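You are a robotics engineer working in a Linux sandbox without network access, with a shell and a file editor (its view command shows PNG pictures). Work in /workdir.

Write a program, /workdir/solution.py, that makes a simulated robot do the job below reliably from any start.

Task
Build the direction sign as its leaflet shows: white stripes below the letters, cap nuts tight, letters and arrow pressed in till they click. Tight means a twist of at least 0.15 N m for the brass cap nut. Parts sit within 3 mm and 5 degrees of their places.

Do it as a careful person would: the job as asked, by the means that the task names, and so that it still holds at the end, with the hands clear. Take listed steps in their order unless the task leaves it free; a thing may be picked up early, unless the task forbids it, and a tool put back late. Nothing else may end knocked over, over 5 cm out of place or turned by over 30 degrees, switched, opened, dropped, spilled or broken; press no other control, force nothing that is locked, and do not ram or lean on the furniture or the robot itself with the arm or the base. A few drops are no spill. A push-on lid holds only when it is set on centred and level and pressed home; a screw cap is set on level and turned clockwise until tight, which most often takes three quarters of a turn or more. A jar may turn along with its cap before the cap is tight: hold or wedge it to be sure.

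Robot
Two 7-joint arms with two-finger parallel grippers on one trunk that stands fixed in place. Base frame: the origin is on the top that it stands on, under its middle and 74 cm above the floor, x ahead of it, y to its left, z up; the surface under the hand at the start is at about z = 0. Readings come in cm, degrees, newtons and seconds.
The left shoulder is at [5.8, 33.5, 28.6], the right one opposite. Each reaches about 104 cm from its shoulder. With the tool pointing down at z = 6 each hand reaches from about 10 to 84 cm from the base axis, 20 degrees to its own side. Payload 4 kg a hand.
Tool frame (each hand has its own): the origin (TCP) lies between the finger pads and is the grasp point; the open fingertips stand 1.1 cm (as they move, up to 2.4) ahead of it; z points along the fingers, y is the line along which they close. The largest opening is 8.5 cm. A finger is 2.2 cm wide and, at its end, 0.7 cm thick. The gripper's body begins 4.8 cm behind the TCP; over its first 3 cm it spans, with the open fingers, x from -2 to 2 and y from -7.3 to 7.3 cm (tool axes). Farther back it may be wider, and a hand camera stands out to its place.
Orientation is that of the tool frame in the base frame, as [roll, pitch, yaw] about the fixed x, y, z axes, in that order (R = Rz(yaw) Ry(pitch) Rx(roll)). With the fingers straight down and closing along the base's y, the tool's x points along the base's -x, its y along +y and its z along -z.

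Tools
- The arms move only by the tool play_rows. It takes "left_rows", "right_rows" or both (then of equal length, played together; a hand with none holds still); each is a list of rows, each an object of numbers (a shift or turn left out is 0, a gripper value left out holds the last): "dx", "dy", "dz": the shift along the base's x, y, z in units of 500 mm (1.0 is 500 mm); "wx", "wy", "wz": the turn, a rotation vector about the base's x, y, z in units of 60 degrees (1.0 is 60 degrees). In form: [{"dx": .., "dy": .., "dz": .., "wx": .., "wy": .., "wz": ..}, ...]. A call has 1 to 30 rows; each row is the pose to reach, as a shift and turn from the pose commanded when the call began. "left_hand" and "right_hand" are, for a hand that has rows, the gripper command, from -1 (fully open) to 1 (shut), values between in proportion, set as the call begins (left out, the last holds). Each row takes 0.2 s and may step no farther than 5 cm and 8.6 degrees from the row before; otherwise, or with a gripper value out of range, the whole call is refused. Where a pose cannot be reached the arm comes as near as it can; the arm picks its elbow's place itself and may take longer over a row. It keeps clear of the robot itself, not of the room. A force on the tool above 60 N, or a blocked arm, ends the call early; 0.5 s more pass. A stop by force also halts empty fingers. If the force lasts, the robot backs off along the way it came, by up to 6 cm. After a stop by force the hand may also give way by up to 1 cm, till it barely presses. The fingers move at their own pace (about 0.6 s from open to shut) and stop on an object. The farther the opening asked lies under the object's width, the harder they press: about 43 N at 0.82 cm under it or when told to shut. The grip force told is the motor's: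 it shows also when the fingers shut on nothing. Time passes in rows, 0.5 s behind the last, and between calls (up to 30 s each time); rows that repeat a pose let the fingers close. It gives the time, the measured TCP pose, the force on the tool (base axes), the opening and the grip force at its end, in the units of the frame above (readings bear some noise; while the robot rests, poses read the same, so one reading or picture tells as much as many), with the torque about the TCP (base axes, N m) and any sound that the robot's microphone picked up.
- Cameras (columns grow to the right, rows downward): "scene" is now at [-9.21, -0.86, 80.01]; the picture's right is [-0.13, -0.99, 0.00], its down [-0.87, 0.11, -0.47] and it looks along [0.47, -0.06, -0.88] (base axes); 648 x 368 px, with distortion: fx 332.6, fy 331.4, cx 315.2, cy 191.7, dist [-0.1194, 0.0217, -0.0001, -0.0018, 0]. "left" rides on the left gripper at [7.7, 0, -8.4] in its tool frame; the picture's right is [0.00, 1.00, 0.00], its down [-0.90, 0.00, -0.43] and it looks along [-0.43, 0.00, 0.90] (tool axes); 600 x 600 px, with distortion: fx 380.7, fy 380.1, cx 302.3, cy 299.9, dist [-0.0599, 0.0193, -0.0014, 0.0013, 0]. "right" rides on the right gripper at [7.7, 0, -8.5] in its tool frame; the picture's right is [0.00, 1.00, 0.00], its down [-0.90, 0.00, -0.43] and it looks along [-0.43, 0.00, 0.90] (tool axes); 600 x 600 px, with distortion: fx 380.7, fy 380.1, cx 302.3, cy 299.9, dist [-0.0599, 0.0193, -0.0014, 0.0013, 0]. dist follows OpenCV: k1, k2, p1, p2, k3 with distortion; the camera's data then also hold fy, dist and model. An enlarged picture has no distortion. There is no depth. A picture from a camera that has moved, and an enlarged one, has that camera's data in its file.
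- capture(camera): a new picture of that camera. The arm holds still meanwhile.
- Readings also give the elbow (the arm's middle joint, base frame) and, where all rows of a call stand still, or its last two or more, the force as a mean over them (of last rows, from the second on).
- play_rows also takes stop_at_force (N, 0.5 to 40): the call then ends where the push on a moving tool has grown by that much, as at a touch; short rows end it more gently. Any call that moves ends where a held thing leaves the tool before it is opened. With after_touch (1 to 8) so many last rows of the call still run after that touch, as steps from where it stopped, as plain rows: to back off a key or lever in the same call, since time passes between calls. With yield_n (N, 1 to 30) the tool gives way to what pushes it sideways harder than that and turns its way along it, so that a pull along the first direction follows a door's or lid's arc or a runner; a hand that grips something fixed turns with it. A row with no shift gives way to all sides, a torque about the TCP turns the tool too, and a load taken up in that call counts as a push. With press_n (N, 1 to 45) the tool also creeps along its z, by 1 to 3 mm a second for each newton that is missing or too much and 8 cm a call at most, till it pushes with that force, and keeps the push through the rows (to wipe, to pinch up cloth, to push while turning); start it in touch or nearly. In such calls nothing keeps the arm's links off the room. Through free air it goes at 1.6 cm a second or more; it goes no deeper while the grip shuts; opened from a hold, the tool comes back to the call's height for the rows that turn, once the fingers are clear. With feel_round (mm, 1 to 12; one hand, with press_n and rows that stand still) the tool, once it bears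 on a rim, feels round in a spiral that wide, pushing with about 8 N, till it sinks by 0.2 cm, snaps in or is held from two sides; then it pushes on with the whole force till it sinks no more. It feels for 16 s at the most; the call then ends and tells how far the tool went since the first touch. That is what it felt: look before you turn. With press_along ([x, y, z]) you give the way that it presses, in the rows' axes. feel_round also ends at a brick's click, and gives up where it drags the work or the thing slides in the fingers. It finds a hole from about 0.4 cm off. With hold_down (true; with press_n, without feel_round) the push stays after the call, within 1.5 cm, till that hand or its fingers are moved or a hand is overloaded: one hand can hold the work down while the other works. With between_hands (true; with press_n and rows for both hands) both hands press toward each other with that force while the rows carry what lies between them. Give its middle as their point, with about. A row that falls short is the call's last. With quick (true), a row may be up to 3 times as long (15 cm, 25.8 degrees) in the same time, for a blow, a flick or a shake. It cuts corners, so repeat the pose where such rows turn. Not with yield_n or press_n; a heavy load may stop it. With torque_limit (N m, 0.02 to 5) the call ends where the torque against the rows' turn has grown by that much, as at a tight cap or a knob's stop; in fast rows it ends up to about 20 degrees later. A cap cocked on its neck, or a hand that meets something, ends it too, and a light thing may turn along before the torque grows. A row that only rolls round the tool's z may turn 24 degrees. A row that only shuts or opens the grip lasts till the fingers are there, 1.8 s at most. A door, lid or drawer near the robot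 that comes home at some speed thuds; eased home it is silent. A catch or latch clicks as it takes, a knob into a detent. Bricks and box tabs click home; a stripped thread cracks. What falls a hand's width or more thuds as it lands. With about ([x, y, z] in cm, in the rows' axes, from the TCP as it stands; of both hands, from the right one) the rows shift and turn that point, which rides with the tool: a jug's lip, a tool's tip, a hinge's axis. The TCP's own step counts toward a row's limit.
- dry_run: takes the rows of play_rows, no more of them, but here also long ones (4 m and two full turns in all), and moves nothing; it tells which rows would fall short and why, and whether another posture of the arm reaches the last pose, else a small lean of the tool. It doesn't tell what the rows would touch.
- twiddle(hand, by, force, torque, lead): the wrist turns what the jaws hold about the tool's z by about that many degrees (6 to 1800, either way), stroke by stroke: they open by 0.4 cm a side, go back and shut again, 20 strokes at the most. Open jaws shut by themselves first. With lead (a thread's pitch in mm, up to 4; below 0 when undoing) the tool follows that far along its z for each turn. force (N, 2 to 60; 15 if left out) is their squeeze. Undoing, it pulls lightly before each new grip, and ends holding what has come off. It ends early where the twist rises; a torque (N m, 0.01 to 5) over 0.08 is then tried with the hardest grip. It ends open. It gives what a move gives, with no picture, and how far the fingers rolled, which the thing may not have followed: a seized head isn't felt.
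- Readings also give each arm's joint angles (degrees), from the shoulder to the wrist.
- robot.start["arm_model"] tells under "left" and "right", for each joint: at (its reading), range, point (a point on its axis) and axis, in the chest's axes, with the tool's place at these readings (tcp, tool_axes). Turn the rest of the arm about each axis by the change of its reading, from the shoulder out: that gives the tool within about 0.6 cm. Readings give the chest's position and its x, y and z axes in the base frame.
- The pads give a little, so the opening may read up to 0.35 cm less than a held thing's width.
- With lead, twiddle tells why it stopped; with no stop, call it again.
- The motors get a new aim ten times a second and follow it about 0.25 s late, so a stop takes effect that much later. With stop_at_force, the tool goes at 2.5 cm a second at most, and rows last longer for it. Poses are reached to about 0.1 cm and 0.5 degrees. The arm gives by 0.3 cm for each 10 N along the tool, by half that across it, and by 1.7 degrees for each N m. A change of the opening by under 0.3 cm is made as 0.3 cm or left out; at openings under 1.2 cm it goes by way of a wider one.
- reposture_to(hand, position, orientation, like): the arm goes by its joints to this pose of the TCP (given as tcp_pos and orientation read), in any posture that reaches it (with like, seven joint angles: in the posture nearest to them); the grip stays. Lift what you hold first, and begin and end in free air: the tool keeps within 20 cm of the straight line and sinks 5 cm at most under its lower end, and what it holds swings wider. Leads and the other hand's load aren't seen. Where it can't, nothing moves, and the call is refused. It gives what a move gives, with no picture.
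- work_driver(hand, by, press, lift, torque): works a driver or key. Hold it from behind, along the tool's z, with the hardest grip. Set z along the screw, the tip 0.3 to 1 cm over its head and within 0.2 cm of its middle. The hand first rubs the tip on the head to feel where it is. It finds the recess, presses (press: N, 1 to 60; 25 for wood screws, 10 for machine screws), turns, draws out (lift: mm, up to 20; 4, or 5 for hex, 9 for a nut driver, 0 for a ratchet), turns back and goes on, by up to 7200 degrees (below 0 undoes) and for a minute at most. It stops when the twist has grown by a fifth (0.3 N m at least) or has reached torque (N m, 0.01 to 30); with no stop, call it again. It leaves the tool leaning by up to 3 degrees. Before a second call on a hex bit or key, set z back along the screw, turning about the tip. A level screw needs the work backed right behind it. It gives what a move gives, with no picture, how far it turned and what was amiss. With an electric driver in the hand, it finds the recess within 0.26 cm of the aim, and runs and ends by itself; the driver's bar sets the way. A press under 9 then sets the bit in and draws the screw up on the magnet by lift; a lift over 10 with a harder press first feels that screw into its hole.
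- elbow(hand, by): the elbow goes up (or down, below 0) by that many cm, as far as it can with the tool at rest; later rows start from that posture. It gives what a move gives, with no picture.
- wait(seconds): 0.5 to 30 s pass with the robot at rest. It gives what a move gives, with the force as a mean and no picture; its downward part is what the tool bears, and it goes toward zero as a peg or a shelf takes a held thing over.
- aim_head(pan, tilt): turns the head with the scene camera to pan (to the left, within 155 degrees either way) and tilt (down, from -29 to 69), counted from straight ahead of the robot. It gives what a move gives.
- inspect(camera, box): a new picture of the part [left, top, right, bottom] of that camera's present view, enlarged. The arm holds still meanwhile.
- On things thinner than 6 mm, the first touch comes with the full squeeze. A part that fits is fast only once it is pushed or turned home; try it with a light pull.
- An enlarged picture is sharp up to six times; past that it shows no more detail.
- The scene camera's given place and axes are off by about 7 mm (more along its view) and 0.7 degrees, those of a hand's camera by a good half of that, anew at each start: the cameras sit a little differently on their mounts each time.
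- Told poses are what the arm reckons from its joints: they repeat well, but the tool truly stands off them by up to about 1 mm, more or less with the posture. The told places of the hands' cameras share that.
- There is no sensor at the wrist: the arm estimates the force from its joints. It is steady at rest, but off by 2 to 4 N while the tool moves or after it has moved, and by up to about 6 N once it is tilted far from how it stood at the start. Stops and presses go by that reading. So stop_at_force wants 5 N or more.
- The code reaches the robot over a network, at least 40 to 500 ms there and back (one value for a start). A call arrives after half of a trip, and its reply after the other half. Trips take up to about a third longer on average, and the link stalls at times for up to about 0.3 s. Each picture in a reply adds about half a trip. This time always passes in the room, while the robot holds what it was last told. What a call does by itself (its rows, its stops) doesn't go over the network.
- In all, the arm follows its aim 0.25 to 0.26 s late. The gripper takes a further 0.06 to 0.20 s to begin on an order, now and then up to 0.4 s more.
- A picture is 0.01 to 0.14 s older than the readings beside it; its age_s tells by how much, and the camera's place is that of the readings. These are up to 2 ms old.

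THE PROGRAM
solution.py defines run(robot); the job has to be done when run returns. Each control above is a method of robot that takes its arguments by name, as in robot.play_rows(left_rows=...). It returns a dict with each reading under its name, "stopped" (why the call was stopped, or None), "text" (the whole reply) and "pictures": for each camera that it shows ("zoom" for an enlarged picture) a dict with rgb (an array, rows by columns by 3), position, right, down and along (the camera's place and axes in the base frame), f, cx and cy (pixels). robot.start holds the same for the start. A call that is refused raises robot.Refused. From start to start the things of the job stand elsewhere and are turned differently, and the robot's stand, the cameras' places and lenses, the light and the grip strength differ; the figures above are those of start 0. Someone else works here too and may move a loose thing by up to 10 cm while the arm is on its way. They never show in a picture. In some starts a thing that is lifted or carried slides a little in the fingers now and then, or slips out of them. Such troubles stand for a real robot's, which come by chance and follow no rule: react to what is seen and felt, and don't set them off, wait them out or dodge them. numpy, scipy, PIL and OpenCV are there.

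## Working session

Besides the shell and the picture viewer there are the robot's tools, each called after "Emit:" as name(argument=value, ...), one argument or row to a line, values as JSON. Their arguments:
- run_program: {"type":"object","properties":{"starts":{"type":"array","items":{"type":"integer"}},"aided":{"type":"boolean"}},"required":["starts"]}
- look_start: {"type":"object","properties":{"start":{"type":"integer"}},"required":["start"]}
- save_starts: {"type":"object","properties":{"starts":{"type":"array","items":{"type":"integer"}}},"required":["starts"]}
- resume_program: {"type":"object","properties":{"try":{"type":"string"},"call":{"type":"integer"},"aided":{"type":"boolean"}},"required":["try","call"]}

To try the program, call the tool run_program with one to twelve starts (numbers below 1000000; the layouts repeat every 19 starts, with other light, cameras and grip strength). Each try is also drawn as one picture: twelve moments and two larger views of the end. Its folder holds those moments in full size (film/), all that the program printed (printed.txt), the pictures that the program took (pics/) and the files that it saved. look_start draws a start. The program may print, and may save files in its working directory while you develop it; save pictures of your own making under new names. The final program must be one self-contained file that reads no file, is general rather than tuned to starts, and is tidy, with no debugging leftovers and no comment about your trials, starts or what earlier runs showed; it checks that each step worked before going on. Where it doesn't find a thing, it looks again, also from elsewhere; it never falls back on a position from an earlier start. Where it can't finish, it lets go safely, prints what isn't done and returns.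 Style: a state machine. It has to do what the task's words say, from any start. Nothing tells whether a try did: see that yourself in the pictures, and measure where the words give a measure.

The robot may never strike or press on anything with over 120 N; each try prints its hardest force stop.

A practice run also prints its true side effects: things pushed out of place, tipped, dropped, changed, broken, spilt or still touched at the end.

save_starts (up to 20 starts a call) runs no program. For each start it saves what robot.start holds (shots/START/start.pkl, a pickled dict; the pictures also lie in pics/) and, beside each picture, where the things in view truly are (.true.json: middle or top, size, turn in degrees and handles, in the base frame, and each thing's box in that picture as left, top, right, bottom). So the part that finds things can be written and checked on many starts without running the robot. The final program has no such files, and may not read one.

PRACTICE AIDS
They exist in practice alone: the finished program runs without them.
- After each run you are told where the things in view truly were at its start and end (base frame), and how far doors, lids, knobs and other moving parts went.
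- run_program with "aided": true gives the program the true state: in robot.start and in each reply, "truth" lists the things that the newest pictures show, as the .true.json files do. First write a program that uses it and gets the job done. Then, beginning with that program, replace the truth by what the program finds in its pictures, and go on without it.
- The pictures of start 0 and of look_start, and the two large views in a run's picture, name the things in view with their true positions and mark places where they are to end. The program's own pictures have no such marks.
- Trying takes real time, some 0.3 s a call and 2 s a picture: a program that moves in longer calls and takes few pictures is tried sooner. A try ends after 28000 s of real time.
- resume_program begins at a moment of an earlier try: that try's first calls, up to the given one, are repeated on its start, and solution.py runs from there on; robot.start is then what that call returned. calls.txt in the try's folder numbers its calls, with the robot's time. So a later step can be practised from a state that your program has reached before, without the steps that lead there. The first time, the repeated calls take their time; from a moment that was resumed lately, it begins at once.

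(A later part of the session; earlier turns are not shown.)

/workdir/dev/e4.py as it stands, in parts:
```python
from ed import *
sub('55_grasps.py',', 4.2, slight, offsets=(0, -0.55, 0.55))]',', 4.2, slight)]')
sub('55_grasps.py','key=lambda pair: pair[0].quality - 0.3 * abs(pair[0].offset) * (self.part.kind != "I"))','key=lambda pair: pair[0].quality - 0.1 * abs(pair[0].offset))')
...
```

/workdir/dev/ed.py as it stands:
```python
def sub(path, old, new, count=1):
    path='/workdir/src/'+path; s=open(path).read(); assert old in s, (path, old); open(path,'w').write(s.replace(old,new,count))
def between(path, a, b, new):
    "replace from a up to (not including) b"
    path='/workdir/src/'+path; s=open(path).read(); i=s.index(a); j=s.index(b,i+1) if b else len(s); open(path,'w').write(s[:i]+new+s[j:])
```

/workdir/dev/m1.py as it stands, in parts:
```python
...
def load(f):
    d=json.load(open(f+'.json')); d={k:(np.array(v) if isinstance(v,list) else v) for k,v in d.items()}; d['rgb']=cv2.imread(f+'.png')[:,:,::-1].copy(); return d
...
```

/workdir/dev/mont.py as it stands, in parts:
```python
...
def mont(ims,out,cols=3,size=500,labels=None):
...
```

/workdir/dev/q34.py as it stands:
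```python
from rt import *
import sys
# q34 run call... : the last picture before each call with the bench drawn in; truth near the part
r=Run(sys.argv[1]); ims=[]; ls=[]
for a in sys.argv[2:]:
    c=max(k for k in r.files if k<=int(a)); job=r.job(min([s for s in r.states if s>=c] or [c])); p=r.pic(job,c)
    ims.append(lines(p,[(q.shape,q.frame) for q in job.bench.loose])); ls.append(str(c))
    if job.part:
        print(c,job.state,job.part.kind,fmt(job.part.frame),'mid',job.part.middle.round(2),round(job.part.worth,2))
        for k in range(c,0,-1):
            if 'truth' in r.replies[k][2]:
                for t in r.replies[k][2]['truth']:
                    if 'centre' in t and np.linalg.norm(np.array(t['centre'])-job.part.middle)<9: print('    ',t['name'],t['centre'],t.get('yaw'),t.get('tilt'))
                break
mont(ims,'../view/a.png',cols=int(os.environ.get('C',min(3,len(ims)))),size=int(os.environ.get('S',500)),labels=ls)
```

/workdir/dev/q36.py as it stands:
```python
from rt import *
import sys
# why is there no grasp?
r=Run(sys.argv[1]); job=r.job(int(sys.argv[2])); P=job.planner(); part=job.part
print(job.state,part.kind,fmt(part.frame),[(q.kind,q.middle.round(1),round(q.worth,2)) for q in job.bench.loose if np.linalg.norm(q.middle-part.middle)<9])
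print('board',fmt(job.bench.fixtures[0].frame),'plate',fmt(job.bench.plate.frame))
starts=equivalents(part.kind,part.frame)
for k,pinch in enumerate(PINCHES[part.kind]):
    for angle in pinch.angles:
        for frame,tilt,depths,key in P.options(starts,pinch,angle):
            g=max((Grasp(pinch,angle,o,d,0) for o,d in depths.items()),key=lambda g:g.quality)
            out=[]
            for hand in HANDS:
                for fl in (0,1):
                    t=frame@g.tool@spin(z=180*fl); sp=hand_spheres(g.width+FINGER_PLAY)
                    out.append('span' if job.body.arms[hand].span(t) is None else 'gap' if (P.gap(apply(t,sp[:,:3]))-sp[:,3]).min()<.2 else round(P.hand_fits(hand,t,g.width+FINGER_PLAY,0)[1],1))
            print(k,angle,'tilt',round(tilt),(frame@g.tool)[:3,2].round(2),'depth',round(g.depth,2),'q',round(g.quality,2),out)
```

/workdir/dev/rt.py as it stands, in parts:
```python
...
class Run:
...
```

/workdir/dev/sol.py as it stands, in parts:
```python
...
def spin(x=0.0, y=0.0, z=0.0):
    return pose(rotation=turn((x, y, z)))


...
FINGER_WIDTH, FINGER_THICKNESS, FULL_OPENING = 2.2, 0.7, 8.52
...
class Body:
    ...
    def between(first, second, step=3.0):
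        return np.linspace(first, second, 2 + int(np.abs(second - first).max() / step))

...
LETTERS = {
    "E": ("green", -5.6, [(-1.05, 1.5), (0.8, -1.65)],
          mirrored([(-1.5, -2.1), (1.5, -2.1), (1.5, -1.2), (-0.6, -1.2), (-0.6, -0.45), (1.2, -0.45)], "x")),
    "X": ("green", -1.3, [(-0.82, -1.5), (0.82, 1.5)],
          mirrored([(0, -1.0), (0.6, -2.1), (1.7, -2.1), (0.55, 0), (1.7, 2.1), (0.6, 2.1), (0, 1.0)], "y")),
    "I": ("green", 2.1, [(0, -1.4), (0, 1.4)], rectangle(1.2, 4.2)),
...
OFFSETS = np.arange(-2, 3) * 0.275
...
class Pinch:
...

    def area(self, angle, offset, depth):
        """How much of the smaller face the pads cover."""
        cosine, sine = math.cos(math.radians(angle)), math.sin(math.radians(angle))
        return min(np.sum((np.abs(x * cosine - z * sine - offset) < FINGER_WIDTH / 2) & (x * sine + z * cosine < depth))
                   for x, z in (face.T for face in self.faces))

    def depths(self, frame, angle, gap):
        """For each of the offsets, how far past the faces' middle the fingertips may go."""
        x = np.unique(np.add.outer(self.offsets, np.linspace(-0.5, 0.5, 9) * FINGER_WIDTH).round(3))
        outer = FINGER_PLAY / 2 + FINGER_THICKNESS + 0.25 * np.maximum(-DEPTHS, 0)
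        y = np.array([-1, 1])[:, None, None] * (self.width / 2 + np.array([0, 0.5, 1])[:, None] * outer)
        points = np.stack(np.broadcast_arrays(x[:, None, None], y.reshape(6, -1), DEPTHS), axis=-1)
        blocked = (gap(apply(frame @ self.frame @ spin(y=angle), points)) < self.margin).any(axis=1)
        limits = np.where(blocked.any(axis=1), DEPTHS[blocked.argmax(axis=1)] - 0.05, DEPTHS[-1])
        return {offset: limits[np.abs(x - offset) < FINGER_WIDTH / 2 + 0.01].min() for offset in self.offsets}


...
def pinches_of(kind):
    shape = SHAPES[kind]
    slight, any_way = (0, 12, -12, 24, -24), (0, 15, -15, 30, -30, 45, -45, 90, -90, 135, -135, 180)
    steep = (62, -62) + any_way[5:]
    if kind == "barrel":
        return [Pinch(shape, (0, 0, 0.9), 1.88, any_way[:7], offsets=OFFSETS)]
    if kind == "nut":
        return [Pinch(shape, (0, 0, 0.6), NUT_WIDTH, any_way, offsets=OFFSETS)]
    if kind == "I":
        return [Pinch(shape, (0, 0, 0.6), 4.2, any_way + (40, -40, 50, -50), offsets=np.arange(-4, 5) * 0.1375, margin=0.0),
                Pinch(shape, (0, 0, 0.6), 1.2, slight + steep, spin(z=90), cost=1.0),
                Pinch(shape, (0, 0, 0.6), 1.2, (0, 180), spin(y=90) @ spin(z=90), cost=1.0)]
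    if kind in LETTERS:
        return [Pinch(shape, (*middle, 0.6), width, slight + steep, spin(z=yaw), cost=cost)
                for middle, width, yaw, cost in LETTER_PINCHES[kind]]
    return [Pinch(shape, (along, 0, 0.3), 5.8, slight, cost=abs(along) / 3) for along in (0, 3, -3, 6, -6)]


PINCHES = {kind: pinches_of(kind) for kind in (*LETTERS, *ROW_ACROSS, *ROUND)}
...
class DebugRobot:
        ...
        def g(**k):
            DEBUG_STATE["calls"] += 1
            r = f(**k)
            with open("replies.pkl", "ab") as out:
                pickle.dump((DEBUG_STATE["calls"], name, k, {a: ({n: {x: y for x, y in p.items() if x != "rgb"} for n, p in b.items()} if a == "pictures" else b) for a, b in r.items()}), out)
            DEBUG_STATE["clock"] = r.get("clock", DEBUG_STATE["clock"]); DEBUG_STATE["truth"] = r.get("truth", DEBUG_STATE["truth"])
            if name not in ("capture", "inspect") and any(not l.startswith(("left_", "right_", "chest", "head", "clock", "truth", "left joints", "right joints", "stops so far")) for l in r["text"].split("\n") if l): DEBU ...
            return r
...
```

```bash
cd /workdir && grep -h -i -E "left the tool|held thing|slip|lost" runs/0{19,2}*/log.txt | cut -c1-200 | sed 's/\[[0-9]* [0-9]*s\]//' | sort | uniq -c | sort -rn | head; cat > dev/q37.py <<'E'
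import glob,pickle,numpy as np,re,sys
for d in sorted(sum((glob.glob(f'/workdir/runs/{a}_*') for a in sys.argv[1:]),[])):
    try: f=open(d+'/replies.pkl','rb')
    except: continue
    last=None; t0=None
    log=open(d+'/log.txt').read()
    grips={int(m[1]):m[2] for m in re.finditer(r'\[(\d+) \d+s\] gripped (\S+)',log)}
    while True:
        try: c,n,k,r=pickle.load(f)
        except EOFError: break
        if 'clock' not in r or 'left_tcp_pos' not in r: continue
        if c in grips: g=(c,r)
        if r.get('stopped') and 'force' not in r['stopped'] and 'block' not in r['stopped']:
            h='left' if 'left_rows' in k or k.get('hand')=='left' else 'right'
            kind=re.findall(r'\[(\d+) \d+s\] == take (\w+)',log); kind=[b for a,b in kind if int(a)<c][-1:]
            print(d[14:],c,n,kind,'grip',g[0],g[1][h+'_tcp_pos'],'->',r[h+'_tcp_pos'],'dt',round(r['clock']-g[1]['clock'],1),r['stopped'][:50])
E
python3 dev/q37.py 019 020 021 022
```

```text
      2     > play_rows ['stopped in row 3 (right hand): the held thing left the tool; the commanded pose is now the measured one']
      1  TROUBLE the right hand fell short of its pose: stopped in row 3 (right hand): the held thing left the tool; the commanded pose is now the measured one [25.1 30.3  9.1] 0.0
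      1  TROUBLE the right hand fell short of its pose: stopped in row 3 (right hand): the held thing left the tool; the commanded pose is now the measured one [ 37.  -33.    8.5] 1.56
      1  TROUBLE the right arm was stopped: stopped in row 1 (right hand): the held thing left the tool; the commanded pose is now the measured one [ 37.2 -33.    8.6] 0.0
      1  TROUBLE the left hand fell short of its pose: stopped in row 3 (left hand): the held thing left the tool; the commanded pose is now the measured one [50.  -6.1  8.9] 0.0
      1  TROUBLE the left arm was stopped: stopped in row 5 (left hand): the held thing left the tool; the commanded pose is now the measured one [ 28.9 -38.   15. ] 0.0
      1  TROUBLE the left arm was stopped: stopped in row 4 (left hand): the held thing left the tool; the commanded pose is now the measured one [ 38.9 -13.3  11.8] 0.0
      1     > play_rows ['stopped in row 5 (left hand): the held thing left the tool; the commanded pose is now the measured one']
      1     > play_rows ['stopped in row 4 (left hand): the held thing left the tool; the commanded pose is now the measured one']
      1     > play_rows ['stopped in row 3 (left hand): the held thing left the tool; the commanded pose is now the measured one']
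019_start0 84 play_rows ['barrel'] grip 58 [13.06, 1.36, 2.61] -> [28.9, 2.99, 3.79] dt 32.9 stopped in row 2 (right hand): it sank and bears a
019_start0 118 play_rows ['barrel'] grip 97 [47.42, -0.97, 2.64] -> [37.88, 2.87, 3.85] dt 27.3 stopped in row 2 (right hand): it sank and bears a
019_start0 243 play_rows ['blue'] grip 221 [37.14, -46.97, 2.98] -> [28.74, -9.04, 4.37] dt 29.0 stopped in row 2 (right hand): it sank and bears a
019_start0 552 play_rows ['I'] grip 552 [50.71, 37.54, 2.96] -> [50.71, 37.54, 2.96] dt 0.0 stopped in row 1 (left hand): the held thing left 
019_start0 662 play_rows ['X'] grip 639 [34.12, 41.52, 3.12] -> [37.67, -7.86, 6.06] dt 31.7 stopped in row 2 (left hand): it sank and bears ag
019_start0 707 play_rows ['T'] grip 680 [47.23, 8.43, 2.88] -> [37.51, -14.45, 6.11] dt 39.9 stopped in row 2 (left hand): it sank and bears ag
019_start0 781 play_rows ['C'] grip 759 [7.32, 11.66, 3.07] -> [28.54, -9.48, 6.33] dt 32.8 stopped in row 2 (right hand): it sank and bears a
019_start0 826 play_rows ['arrow'] grip 800 [17.35, -6.11, 3.4] -> [28.5, -13.47, 6.31] dt 34.7 stopped in row 2 (left hand): it sank and bears ag
019_start0 872 play_rows ['arrow'] grip 845 [28.59, -13.62, 6.31] -> [28.47, -13.59, 6.28] dt 37.8 stopped in row 2 (left hand): it sank and bears ag
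019_start0 911 play_rows ['arrow'] grip 890 [28.61, -13.6, 6.36] -> [28.53, -13.56, 6.34] dt 28.3 stopped in row 2 (left hand): it sank and bears ag
019_start0 954 play_rows ['arrow'] grip 929 [28.59, -13.56, 6.28] -> [28.51, -13.56, 6.29] dt 32.9 stopped in row 2 (left hand): it sank and bears ag
019_start0 999 play_rows ['arrow'] grip 972 [28.54, -13.61, 6.28] -> [28.54, -13.58, 6.25] dt 35.2 stopped in row 2 (left hand): it sank and bears ag
019_start0 1039 play_rows ['arrow'] grip 1018 [28.61, -13.54, 6.3] -> [28.47, -13.58, 6.31] dt 27.8 stopped in row 2 (left hand): it sank and bears ag
019_start0 1082 play_rows ['arrow'] grip 1057 [28.6, -13.58, 6.31] -> [28.53, -13.55, 6.32] dt 33.0 stopped in row 2 (left hand): it sank and bears ag
019_start0 1124 play_rows ['arrow'] grip 1100 [28.58, -13.6, 6.22] -> [28.52, -13.6, 6.19] dt 32.4 stopped in row 2 (left hand): it sank and bears ag
019_start0 1288 play_rows ['arrow'] grip 1267 [28.62, -13.6, 6.24] -> [28.54, -13.54, 6.24] dt 28.7 stopped in row 2 (left hand): it sank and bears ag
019_start1 110 play_rows ['barrel'] grip 84 [40.31, -12.18, 2.61] -> [42.8, -26.96, 3.77] dt 27.5 stopped in row 2 (right hand): it sank and bears a
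019_start2 129 play_rows ['barrel'] grip 107 [44.8, 10.93, 2.59] -> [27.4, -20.76, 3.78] dt 25.0 stopped in row 2 (left hand): it sank and bears ag
019_start2 869 play_rows ['arrow'] grip 844 [28.25, 34.21, 3.16] -> [27.01, -13.38, 6.35] dt 35.0 stopped in row 2 (left hand): it sank and bears ag
019_start2 916 play_rows ['arrow'] grip 891 [26.97, -13.36, 6.25] -> [27.01, -13.34, 6.23] dt 25.2 stopped in row 2 (left hand): it sank and bears ag
019_start2 974 play_rows ['arrow'] grip 938 [26.95, -13.35, 6.36] -> [26.98, -13.32, 6.33] dt 54.6 stopped in row 2 (left hand): it sank and bears ag
019_start2 1016 play_rows ['arrow'] grip 995 [26.98, -13.33, 6.31] -> [26.96, -13.35, 6.27] dt 22.2 stopped in row 2 (left hand): it sank and bears ag
019_start2 1060 play_rows ['arrow'] grip 1038 [26.93, -13.3, 6.33] -> [26.96, -13.31, 6.3] dt 22.5 stopped in row 2 (left hand): it sank and bears ag
019_start2 1108 play_rows ['arrow'] grip 1082 [26.96, -13.33, 6.21] -> [26.95, -13.34, 6.21] dt 26.9 stopped in row 2 (left hand): it sank and bears ag
019_start2 1152 play_rows ['arrow'] grip 1130 [26.96, -13.33, 6.29] -> [26.96, -13.36, 6.29] dt 23.6 stopped in row 2 (left hand): it sank and bears ag
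019_start2 1201 play_rows ['arrow'] grip 1180 [26.93, -13.35, 6.29] -> [26.94, -13.42, 6.29] dt 24.9 stopped in row 2 (left hand): it sank and bears ag
019_start2 1248 play_rows ['arrow'] grip 1223 [26.92, -13.37, 6.38] -> [26.9, -13.43, 6.36] dt 25.7 stopped in row 2 (left hand): it sank and bears ag
019_start3 407 play_rows ['blue'] grip 382 [37.14, -42.23, 2.98] -> [28.71, -2.61, 4.35] dt 36.6 stopped in row 2 (right hand): it sank and bears a
019_start3 749 play_rows ['I'] grip 724 [46.78, 1.5, 2.52] -> [37.62, -6.61, 6.19] dt 34.8 stopped in row 2 (right hand): it sank and bears a
019_start3 974 play_rows ['arrow'] grip 944 [33.47, 26.01, 4.28] -> [28.67, -7.17, 6.63] dt 45.1 stopped in row 2 (left hand): it sank and bears ag
019_start3 1022 play_rows ['arrow'] grip 997 [28.78, -7.04, 6.23] -> [28.71, -7.04, 6.19] dt 35.1 stopped in row 2 (left hand): it sank and bears ag
019_start3 1067 play_rows ['arrow'] grip 1045 [28.68, -7.14, 6.29] -> [28.66, -7.13, 6.27] dt 33.2 stopped in row 2 (left hand): it sank and bears ag
019_start3 1111 play_rows ['arrow'] grip 1086 [28.7, -6.95, 6.13] -> [28.67, -6.96, 6.11] dt 40.6 stopped in row 2 (left hand): it sank and bears ag
019_start3 1153 play_rows ['arrow'] grip 1128 [28.66, -7.12, 6.09] -> [28.64, -7.12, 6.09] dt 36.9 stopped in row 2 (left hand): it sank and bears ag
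019_start3 1197 play_rows ['arrow'] grip 1172 [28.67, -7.02, 6.08] -> [28.63, -7.0, 6.08] dt 37.6 stopped in row 2 (left hand): it sank and bears ag
019_start3 1241 play_rows ['arrow'] grip 1216 [28.53, -6.77, 6.19] -> [28.59, -6.81, 6.16] dt 38.2 stopped in row 2 (right hand): it sank and bears a
019_start3 1286 play_rows ['arrow'] grip 1261 [28.7, -7.05, 6.12] -> [28.67, -7.04, 6.14] dt 35.1 stopped in row 2 (left hand): it sank and bears ag
019_start3 1325 play_rows ['arrow'] grip 1303 [28.67, -7.08, 6.14] -> [28.63, -7.02, 6.08] dt 33.8 stopped in row 2 (left hand): it sank and bears ag
019_start3 1370 play_rows ['arrow'] grip 1344 [28.65, -6.95, 6.18] -> [28.64, -6.91, 6.16] dt 36.1 stopped in row 2 (left hand): it sank and bears ag
019_start3 1416 play_rows ['arrow'] grip 1391 [28.65, -7.12, 6.3] -> [28.6, -7.11, 6.3] dt 37.8 stopped in row 2 (right hand): it sank and bears a
019_start4 109 play_rows ['barrel'] grip 86 [6.4, 7.58, 2.78] -> [27.85, 5.18, 3.96] dt 33.3 stopped in row 2 (right hand): it sank and bears a
019_start5 150 play_rows ['barrel'] grip 122 [48.75, -11.35, 2.56] -> [31.09, -30.91, 3.77] dt 36.1 stopped in row 2 (left hand): it sank and bears ag
019_start7 206 play_rows ['blue'] grip 180 [37.21, -52.05, 2.88] -> [28.64, -12.53, 4.24] dt 29.1 stopped in row 2 (right hand): it sank and bears a
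019_start7 776 play_rows ['arrow'] grip 748 [47.02, 29.35, 3.82] -> [28.55, -17.63, 6.75] dt 39.4 stopped in row 2 (left hand): it sank and bears ag
019_start7 824 play_rows ['arrow'] grip 803 [28.59, -17.06, 6.24] -> [28.49, -16.95, 6.39] dt 25.6 stopped in row 2 (left hand): it sank and bears ag
019_start7 864 play_rows ['arrow'] grip 843 [28.61, -16.99, 6.45] -> [28.53, -16.91, 6.51] dt 27.1 stopped in row 2 (left hand): it sank and bears ag
019_start7 922 play_rows ['arrow'] grip 883 [28.57, -16.99, 6.34] -> [28.5, -16.89, 6.39] dt 59.7 stopped in row 2 (left hand): it sank and bears ag
019_start7 963 play_rows ['arrow'] grip 941 [28.61, -17.05, 6.36] -> [28.54, -17.03, 6.34] dt 27.6 stopped in row 2 (left hand): it sank and bears ag
019_start7 1006 play_rows ['arrow'] grip 982 [28.63, -16.99, 6.28] -> [28.52, -16.97, 6.31] dt 27.2 stopped in row 2 (left hand): it sank and bears ag
019_start7 1118 play_rows ['arrow'] grip 1090 [28.61, -17.01, 6.39] -> [28.65, -16.96, 6.39] dt 33.0 stopped in row 2 (left hand): it sank and bears ag
019_start7 1162 play_rows ['arrow'] grip 1137 [28.55, -16.95, 6.41] -> [28.57, -16.82, 6.47] dt 28.1 stopped in row 2 (left hand): it sank and bears ag
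019_start7 1210 play_rows ['arrow'] grip 1181 [28.62, -17.03, 6.34] -> [28.59, -17.0, 6.3] dt 35.4 stopped in row 2 (left hand): it sank and bears ag
019_start9 102 play_rows ['barrel'] grip 78 [47.84, -9.07, 2.68] -> [29.3, -25.53, 3.83] dt 24.0 stopped in row 2 (left hand): it sank and bears ag
019_start9 167 play_rows ['barrel'] grip 143 [5.92, 14.55, 2.54] -> [38.29, -25.86, 3.79] dt 27.3 stopped in row 2 (right hand): it sank and bears a
019_start9 228 play_rows ['blue'] grip 205 [37.1, -51.92, 2.97] -> [29.64, -13.25, 4.36] dt 24.1 stopped in row 2 (right hand): it sank and bears a
019_start9 667 play_rows ['T'] grip 644 [19.5, -3.33, 3.02] -> [38.47, -18.83, 6.16] dt 31.9 stopped in row 2 (left hand): it sank and bears ag
019_start9 833 play_rows ['arrow'] grip 810 [27.56, -18.05, 6.88] -> [29.44, -17.98, 6.53] dt 27.2 stopped in row 2 (left hand): it sank and bears ag
019_start9 929 play_rows ['arrow'] grip 908 [29.53, -16.14, 7.25] -> [29.51, -18.42, 6.56] dt 25.6 stopped in row 2 (left hand): it sank and bears ag
019_start9 976 play_rows ['arrow'] grip 955 [29.53, -17.94, 6.17] -> [29.41, -17.96, 6.3] dt 27.8 stopped in row 2 (left hand): it sank and bears ag
019_start9 1035 play_rows ['arrow'] grip 994 [29.52, -17.94, 6.27] -> [29.45, -17.97, 6.26] dt 60.6 stopped in row 2 (left hand): it sank and bears ag
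019_start9 1140 play_rows ['arrow'] grip 1111 [29.53, -17.79, 6.36] -> [29.46, -17.81, 6.36] dt 33.6 stopped in row 2 (left hand): it sank and bears ag
019_start9 1195 play_rows ['arrow'] grip 1158 [29.46, -18.0, 6.4] -> [29.46, -18.08, 6.38] dt 54.2 stopped in row 2 (left hand): it sank and bears ag
019_start9 1287 play_rows ['arrow'] grip 1258 [29.5, -17.27, 6.94] -> [29.46, -17.86, 6.28] dt 33.3 stopped in row 2 (left hand): it sank and bears ag
021_start1 164 play_rows ['barrel'] grip 152 [40.3, -12.15, 2.63] -> [45.36, -26.78, 3.8] dt 13.8 stopped in row 2 (right hand): it sank and bears a
021_start1 274 play_rows ['blue'] grip 257 [37.13, -61.95, 2.91] -> [31.04, -31.95, 4.3] dt 21.5 stopped in row 2 (right hand): it sank and bears a
021_start1 952 play_rows ['X'] grip 936 [11.96, 17.74, 3.11] -> [32.57, -22.82, 6.03] dt 20.0 stopped in row 2 (right hand): it sank and bears a
021_start1 1096 play_rows ['arrow'] grip 1083 [44.81, -7.09, 3.33] -> [35.46, -33.2, 6.25] dt 19.9 stopped in row 2 (right hand): it sank and bears a
021_start10 118 play_rows ['barrel'] grip 106 [11.69, 3.91, 2.63] -> [28.94, -6.97, 3.81] dt 21.4 stopped in row 2 (right hand): it sank and bears a
021_start10 415 play_rows ['blue'] grip 398 [37.05, -56.88, 2.88] -> [28.38, -18.8, 4.24] dt 35.9 stopped in row 2 (right hand): it sank and bears a
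021_start11 141 play_rows ['barrel'] grip 129 [14.4, 27.37, 2.7] -> [17.75, 12.91, 3.91] dt 17.4 stopped in row 2 (right hand): it sank and bears a
021_start11 168 play_rows ['barrel'] grip 154 [57.38, 31.59, 2.79] -> [36.7, -4.88, 3.97] dt 20.8 stopped in row 2 (left hand): it sank and bears ag
021_start11 693 play_rows ['T'] grip 679 [16.19, 34.85, 3.08] -> [33.07, 1.07, 6.19] dt 19.2 stopped in row 2 (right hand): it sank and bears a
021_start12 245 play_rows ['green'] grip 225 [32.17, -33.04, 2.94] -> [25.78, 5.34, 4.32] dt 29.8 stopped in row 2 (left hand): it sank and bears ag
021_start13 201 play_rows ['barrel'] grip 185 [46.67, 10.56, 2.61] -> [36.9, -13.77, 3.81] dt 23.4 stopped in row 2 (left hand): it sank and bears ag
021_start13 770 play_rows ['W'] grip 754 [24.16, 44.25, 3.45] -> [25.75, 3.18, 6.33] dt 28.6 stopped in row 2 (right hand): it sank and bears a
021_start14 199 play_rows ['green'] grip 198 [37.08, -33.03, 2.93] -> [37.03, -33.01, 8.48] dt 1.4 stopped in row 3 (right hand): the held thing left
021_start14 213 play_rows ['green'] grip 211 [37.11, -33.13, 2.93] -> [37.2, -32.96, 8.55] dt 2.1 stopped in row 1 (right hand): the held thing left
021_start14 289 play_rows ['green'] grip 274 [38.81, -0.43, 4.44] -> [38.7, -3.06, 4.34] dt 21.3 stopped in row 2 (left hand): it sank and bears ag
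021_start14 833 play_rows ['arrow'] grip 817 [28.35, 16.55, 3.42] -> [29.36, -7.5, 6.37] dt 26.2 stopped in row 2 (right hand): it sank and bears a
021_start15 146 play_rows ['barrel'] grip 133 [20.5, -32.42, 2.55] -> [32.27, -13.8, 3.78] dt 19.8 stopped in row 2 (left hand): it sank and bears ag
021_start15 160 play_rows ['barrel'] grip 158 [14.93, -24.86, 2.76] -> [28.87, -38.02, 15.05] dt 3.0 stopped in row 5 (left hand): the held thing left 
021_start15 219 play_rows ['barrel'] grip 207 [15.96, -29.99, 2.75] -> [37.66, -39.36, 3.97] dt 16.4 stopped in row 2 (left hand): it sank and bears ag
021_start15 251 play_rows ['green'] grip 232 [37.16, -52.93, 2.87] -> [39.4, -27.16, 4.29] dt 27.6 stopped in row 2 (right hand): it sank and bears a
021_start15 719 play_rows ['T'] grip 702 [50.35, 3.99, 3.67] -> [38.36, -32.24, 6.03] dt 25.9 stopped in row 2 (right hand): it sank and bears a
021_start16 136 play_rows ['barrel'] grip 124 [17.78, -11.25, 2.61] -> [38.77, 1.76, 3.79] dt 14.3 stopped in row 2 (left hand): it sank and bears ag
021_start16 497 play_rows ['nut'] grip 495 [47.91, -0.18, 2.59] -> [38.88, -13.3, 11.76] dt 2.6 stopped in row 4 (left hand): the held thing left 
021_start17 798 play_rows ['arrow'] grip 782 [47.85, 8.87, 3.37] -> [28.66, -7.09, 6.32] dt 29.9 stopped in row 2 (right hand): it sank and bears a
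021_start18 168 play_rows ['barrel'] grip 156 [13.06, 17.21, 2.6] -> [32.94, -20.31, 3.75] dt 23.9 stopped in row 2 (right hand): it sank and bears a
021_start18 196 play_rows ['barrel'] grip 180 [6.09, 9.79, 2.75] -> [23.92, -20.21, 3.94] dt 25.5 stopped in row 2 (right hand): it sank and bears a
021_start18 253 play_rows ['blue'] grip 236 [32.27, -47.03, 2.91] -> [23.78, -8.18, 4.26] dt 31.3 stopped in row 2 (right hand): it sank and bears a
022_start12 966 play_rows ['I'] grip 925 [27.75, 5.43, 5.87] -> [30.33, 5.28, 5.99] dt 51.5 stopped in row 2 (right hand): it sank and bears a
022_start13 152 play_rows ['barrel'] grip 136 [5.9, 20.38, 2.58] -> [25.4, 9.3, 3.76] dt 21.1 stopped in row 2 (right hand): it sank and bears a
022_start13 202 play_rows ['barrel'] grip 190 [46.67, 10.57, 2.7] -> [36.95, -13.72, 3.9] dt 18.8 stopped in row 2 (left hand): it sank and bears ag
022_start15 141 play_rows ['barrel'] grip 129 [20.45, -32.43, 2.6] -> [32.26, -13.82, 3.76] dt 16.6 stopped in row 2 (left hand): it sank and bears ag
022_start15 192 play_rows ['barrel'] grip 176 [15.98, -29.98, 2.8] -> [37.74, -39.56, 3.98] dt 20.6 stopped in row 2 (left hand): it sank and bears ag
022_start15 221 play_rows ['green'] grip 205 [37.26, -52.97, 2.94] -> [39.27, -27.26, 4.31] dt 21.6 stopped in row 2 (right hand): it sank and bears a
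022_start15 802 play_rows ['X'] grip 766 [37.61, -6.18, 3.03] -> [39.62, -25.92, 6.08] dt 41.2 stopped in row 2 (left hand): it sank and bears ag
022_start15 836 play_rows ['T'] grip 822 [50.43, 3.99, 3.79] -> [38.61, -32.4, 6.12] dt 24.1 stopped in row 2 (right hand): it sank and bears a
022_start2 210 play_rows ['green'] grip 195 [37.07, -38.0, 2.83] -> [36.08, -8.35, 4.2] dt 24.9 stopped in row 2 (right hand): it sank and bears a
022_start2 237 play_rows ['blue'] grip 222 [37.07, -47.02, 2.98] -> [27.11, -8.53, 4.37] dt 28.1 stopped in row 2 (right hand): it sank and bears a
022_start2 736 play_rows ['T'] grip 724 [20.4, 20.45, 3.16] -> [35.74, -14.01, 6.26] dt 23.2 stopped in row 2 (right hand): it sank and bears a
022_start4 1383 play_rows ['T'] grip 1371 [12.25, 3.3, 3.15] -> [36.04, -12.35, 6.33] dt 23.7 stopped in row 2 (left hand): it sank and bears ag
022_start5 167 play_rows ['barrel'] grip 156 [48.59, -11.33, 2.57] -> [38.7, -6.0, 3.74] dt 20.9 stopped in row 2 (right hand): it sank and bears a
022_start6 240 play_rows ['green'] grip 224 [36.82, -43.0, 2.94] -> [26.39, -13.49, 5.03] dt 25.8 stopped in row 2 (right hand): it sank and bears a
022_start6 260 play_rows ['green'] grip 224 [36.82, -43.0, 2.94] -> [26.22, -13.07, 4.61] dt 51.6 stopped in row 2 (right hand): it sank and bears a
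022_start8 135 play_rows ['barrel'] grip 134 [50.12, -6.1, 2.78] -> [50.05, -6.13, 8.91] dt 1.4 stopped in row 3 (left hand): the held thing left 
022_start8 195 play_rows ['barrel'] grip 194 [25.1, 30.34, 2.99] -> [25.12, 30.34, 9.07] dt 1.5 stopped in row 3 (right hand): the held thing left
022_start8 236 play_rows ['barrel'] grip 224 [28.19, 33.49, 2.78] -> [28.24, -25.48, 3.9] dt 26.6 stopped in row 2 (right hand): it sank and bears a
022_start9 143 play_rows ['barrel'] grip 126 [29.04, 7.89, 2.63] -> [39.87, -2.98, 3.75] dt 21.6 stopped in row 2 (right hand): it sank and bears a
```

```bash
cd /workdir && cd dev && python3 - <<'E'
from ed import *
between('55_grasps.py','    def area(self','    def depths(','''    def area(self, angle, offset, depth):
        """How much of the smaller face the pads cover; nothing, if they do not press against each other."""
        cosine, sine = math.cos(math.radians(angle)), math.sin(math.radians(angle))
        one, other = (face[(np.abs(face @ (cosine, -sine) - offset) < FINGER_WIDTH / 2) & (face @ (sine, cosine) < depth), 0]
                      for face in self.faces)
        count = min(len(one), len(other))
        return count if count and min(one.max(), other.max()) - max(one.min(), other.min()) > 0.15 else 0

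''')
sub('55_grasps.py','width, slight + steep, spin(z=yaw), cost=cost)\n                for','width, slight + steep, spin(z=yaw), 1.5 * OFFSETS, cost)\n                for')
E
cd .. && ./mk.sh && cd dev && python3 -c "
from sol import *
for k in LETTERS:
    print(k,[(p.best,[p.area(0,o,.9) for o in p.offsets]) for p in PINCHES[k]])
" && python3 q36.py 022_start12 1102 | grep -v "q 0.0" ; python3 q36.py 022_start3 116;  python3 q36.py 022_start9 111; python3 q36.py 022_start6 662
```

```text
2748 solution.py
E [(264, [216, 264, 264, 264, 216]), (108, [108, 108, 108, 84, 36]), (108, [36, 84, 108, 108, 108])]
X [(132, [132, 132, 132, 132, 144]), (0, [0, 0, 0, 0, 0]), (0, [0, 0, 0, 0, 0])]
I [(144, [132, 144, 144, 144, 144, 144, 144, 144, 144]), (264, [264]), (264, [264])]
T [(120, [96, 120, 120, 120, 96]), (264, [264, 264, 264, 264, 228]), (120, [96, 120, 120, 120, 96])]
W [(120, [120, 120, 120, 120, 120]), (36, [36, 36, 36, 36, 36])]
C [(264, [192, 240, 264, 228, 180]), (0, [0, 0, 0, 0, 0]), (0, [0, 0, 0, 0, 0])]
arrow [(264, [264, 264, 264, 252, 204]), (0, [0, 0, 0, 0, 0]), (0, [0, 0, 0, 0, 0])]
look T [16.976 35.77   0.652] yaw 11.8 tilt 17.6 [('T', array([17.1, 35.9,  1.2]), 0.89)]
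board [31.668 28.959 -0.003] yaw 0.0 tilt 0.1 plate [26.332  0.949 -0.009] yaw -2.2 tilt 0.1
0 0 tilt 18 [-0.26 -0.15 -0.95] depth -0.1 q 0.33 ['span', 'span', 'span', 'span']
0 12 tilt 29 [-0.45 -0.19 -0.87] depth -0.15 q 0.32 [1.8, 1.2, 'span', 'span']
0 -12 tilt 7 [-0.06 -0.11 -0.99] depth -0.15 q 0.38 ['span', 'span', 'span', 'span']
0 24 tilt 41 [-0.62 -0.22 -0.75] depth -0.3 q 0.21 [0.5, 0.0, 'span', 'span']
0 -24 tilt 9 [ 0.14 -0.06 -0.99] depth -0.05 q 0.45 ['span', 'span', inf, inf]
0 -62 tilt 45 [ 0.71  0.1  -0.7 ] depth 0.15 q 0.66 ['span', 'span', inf, inf]
0 -45 tilt 29 [ 0.48  0.03 -0.88] depth 0.1 q 0.62 ['span', 'span', inf, inf]
2 0 tilt 18 [-0.26 -0.15 -0.95] depth -0.1 q 0.42 ['span', 'span', 'span', 'span']
2 12 tilt 24 [-0.21 -0.35 -0.91] depth -0.35 q 0.2 [inf, inf, 'span', 'span']
2 -12 tilt 18 [-0.3   0.05 -0.95] depth 0.15 q 0.51 ['span', 'span', 0.4, 0.4]
2 24 tilt 34 [-0.14 -0.53 -0.83] depth -0.45 q 0.1 [1.1, 1.2, 'span', 'span']
2 -24 tilt 25 [-0.33  0.26 -0.91] depth 0.1 q 0.5 ['span', 'span', 0.0, 0.0]
sweep barrel [37.593 38.757  0.95 ] yaw -4.6 tilt 90.0 [('barrel', array([40.6, 47. ,  0.9]), 0.41), ('barrel', array([38.5, 38.7,  1. ]), 0.75)]
board [36.756 29.025 -0.203] yaw 0.1 tilt 0.1 plate [33.052 -2.632  0.   ] yaw -90.0 tilt 0.0
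0 45 tilt 45 [-0.71  0.03 -0.71] depth -1.1 q 0.0 [0.0, 1.0, 'span', 'span']
0 45 tilt 45 [ 0.71 -0.03 -0.71] depth -1.1 q 0.0 ['span', 'span', 'span', 'span']
0 -45 tilt 45 [-0.71  0.03 -0.71] depth -2.2 q 0.0 [1.2, 0.2, 'span', 'span']
0 -45 tilt 45 [ 0.71 -0.03 -0.71] depth -2.2 q 0.0 ['span', 'span', 'span', 'span']
sweep barrel [22.397  7.237  0.95 ] yaw 112.9 tilt 90.0 [('X', array([18.6,  3.6,  1.4]), 0.82), ('barrel', array([22.7,  6.4,  1. ]), 0.74)]
board [36.681 19.02  -0.025] yaw -0.1 tilt 0.1 plate [ 34.168 -13.529   0.   ] yaw -91.7 tilt 0.0
0 45 tilt 45 [-0.24  0.67 -0.71] depth -2.1 q 0.0 [0.0, 1.0, 0.5, 2.9]
0 45 tilt 45 [ 0.24 -0.67 -0.71] depth -0.35 q 0.25 ['span', 'span', inf, inf]
0 -45 tilt 45 [-0.24  0.67 -0.71] depth -2.1 q 0.0 [1.0, 0.0, 3.0, 0.6]
0 -45 tilt 45 [ 0.24 -0.67 -0.71] depth -0.35 q 0.25 ['span', 'span', inf, inf]
choose nut [45.959  1.924  1.095] yaw 94.7 tilt 90.0 [('C', array([48.8,  1.4,  1.3]), 0.79), ('nut', array([46. ,  1.3,  1.1]), 0.65)]
board [36.728 19.047 -0.017] yaw -0.0 tilt 0.0 plate [ 21.791 -13.844   0.   ] yaw -84.3 tilt 0.0
0 45 tilt 45 [-0.04  0.71 -0.71] depth -1.75 q 0.0 [2.1, 2.1, 0.0, 0.0]
0 -45 tilt 45 [-0.04  0.71 -0.71] depth -2.0 q 0.0 [inf, inf, 0.0, 0.0]
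0 90 tilt 30 [-0.5  -0.03 -0.87] depth -2.55 q 0.0 [inf, inf, inf, inf]
0 90 tilt 0 [-0.  0. -1.] depth -1.4 q 0.0 [0.0, 0.0, 0.0, 0.0]
0 90 tilt 30 [ 0.5   0.03 -0.87] depth -0.6 q 0.0 [0.0, 0.0, 0.0, 0.0]
0 -90 tilt 0 [-0.  0. -1.] depth -1.25 q 0.0 [0.0, 0.0, 0.0, 0.0]
0 -90 tilt 30 [ 0.5   0.03 -0.87] depth -0.55 q 0.0 [0.0, 0.0, 0.0, 0.0]
0 -90 tilt 30 [-0.5  -0.03 -0.87] depth -2.25 q 0.0 [inf, inf, inf, inf]
0 135 tilt 45 [ 0.04 -0.71 -0.71] depth -2.3 q 0.0 [0.0, 0.0, inf, inf]
0 -135 tilt 45 [ 0.04 -0.71 -0.71] depth -2.3 q 0.0 [0.0, 0.0, inf, inf]
```

```bash
cd /workdir && W=200 dev/L 022_start2 912 1000 "seen l|seen r|refined|in hand|seated|pressed|touch |inserted" | head -14; W=200 dev/L 022_start15 935 1000 "seen l|seen r|refined|in hand|seated|pressed|touch |inserted" | head -12; grep -h pressed runs/021_*/log.txt | awk '{print $NF}' | sort | uniq -c; ls runs/022_start2/d09*.jpg runs/022_start15/d09[3-9]*.jpg | xargs -n1 basename | tr '\n' ' '
```

```text
[916 1597s] seen left
[918 1599s] seen left ('arrow', [39.1, 29.2, 2.0], 0.77)
[920 1603s] seen left ('arrow', [39.1, 29.3, 2.0], 0.96)
[922 1605s] refined arrow [39.064 29.269 1.945] [-0. -0. -0.1 -0.01 0.04 -0.05] [1. 0.97] [ 158. -175. -156. 121. 152. 153. 152. 152.] 3 1 tilt 0
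[929 1614s] in hand arrow [ 0.18 0.026 0.013 -0.192 -0.327 0.081] 0.93 opening 1.2
[933 1618s] in hand arrow [ 0.003 -0.002 -0.034 -0.036 -1.154 -0.091] 0.88 opening 1.2
[936 1621s] inserted arrow height 0.179 False [ 2. -0.2 3. ] [-0.006 0.001 0. 0.115 0.09 -0.052]
[939 1623s] seated arrow [-0.008 -0.131 -0.071 1.165 -0.09 -0.048] 0.9 [31.692 -8.743 0.002] -89.07
[942 1628s] touch [ 0.014 0.035 -0.005] [ 0.7 -0.3 1.5]
[943 1631s] pressed [-0.036 -0.085 -0.025] [-5.8 13.4 45.6] 0
[947 1634s] seated arrow [-0.002 -0.124 -0.081 0.813 0.399 -0.133] 0.91 [31.674 -8.706 0.009] -89.06
[950 1639s] touch [ 0.011 -0.001 -0.012] [2.3 0.3 1.9]
[952 1644s] pressed [ 0.031 -0.061 -0.052] [-3.6 15. 50.4] 0
[956 1647s] seated arrow [-0.004 -0.113 -0.09 0.891 0.297 -0.193] 0.9 [31.674 -8.717 0.011] -89.06
[940 1695s] seen left
[943 1713s] seen left ('arrow', [18.4, -27.6, 1.4], 0.46)
[962 1731s] seen left ('arrow', [18.5, -27.5, 1.4], 0.47)
[964 1733s] refined arrow [ 18.346 -27.948 0.559] [ 0.45 0.01 -0.85 -0.43 0.26 -0.26] [0.99 0.89] [ 124. -171. -163. 77. 124. 123. 123. 123.] 3 1 tilt 0
[967 1736s] refined arrow [ 18.346 -27.951 0.568] [ 0. 0. 0.01 0.01 -0.01 0.1 ] [0.99 0.91] [ 132. -147. -155. 89. 124. 124. 123. 125.] 3 1 tilt 0
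[973 1746s] in hand arrow [-0.099 -0.048 -0.068 0.059 0.334 -0.175] 0.98 opening 1.2
[977 1749s] in hand arrow [-0.022 -0.005 0.034 -0.054 0.143 0.015] 0.97 opening 1.2
[980 1752s] inserted arrow height 0.13 False [2.3 0.6 1.9] [-0.015 -0.018 -0. -0.134 0.154 -0.141]
[983 1755s] seated arrow [ 0.014 -0.028 0.079 0.707 -0.024 0.104] 0.98 [ 34.947 -26.749 -0.014] -97.76
[986 1760s] touch [ 0.014 -0.034 0.038] [ 1.7 -1.2 0.8]
[987 1763s] pressed [ 0.114 -0.374 0.018] [-2.1 14.4 45.7] 0
[991 1766s] seated arrow [ 0.011 -0.072 0.043 0.03 0.117 0.509] 0.98 [ 34.987 -26.661 -0.011] -97.88
     54 1
d0964_refine.jpg d0967_refine.jpg d0973_hand.jpg d0974_plate.jpg d0977_hand.jpg d0978_plate.jpg d0978_seat.jpg d0983_seated.jpg d0991_seated.jpg d0999_seated.jpg d0903_refine.jpg d0922_refine.jpg d0929_hand.jpg d0930_plate.jpg d0933_hand.jpg d0934_plate.jpg d0934_seat.jpg d0939_seated.jpg d0947_seated.jpg d0956_seated.jpg d0965_seated.jpg d0968_plate.jpg 
```

```bash
cd /workdir/dev && cat > q38.py <<'E'
from rt import *
import sys
ims=[];ls=[]
for a in sys.argv[1:]:
    if 'start' in a: r=Run(a); continue
    ims.append(cv2.imread(r.files[max(k for k in r.files if k<=int(a))])[:,:,::-1]); ls.append(a)
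mont(ims,'../view/a.png',cols=int(os.environ.get('C',min(3,len(ims)))),size=int(os.environ.get('S',500)),labels=ls)
E
S=420 C=4 python3 q38.py 022_start2 920 922 929 939 022_start15 962 964 973 983
```

```text
(no output)
```

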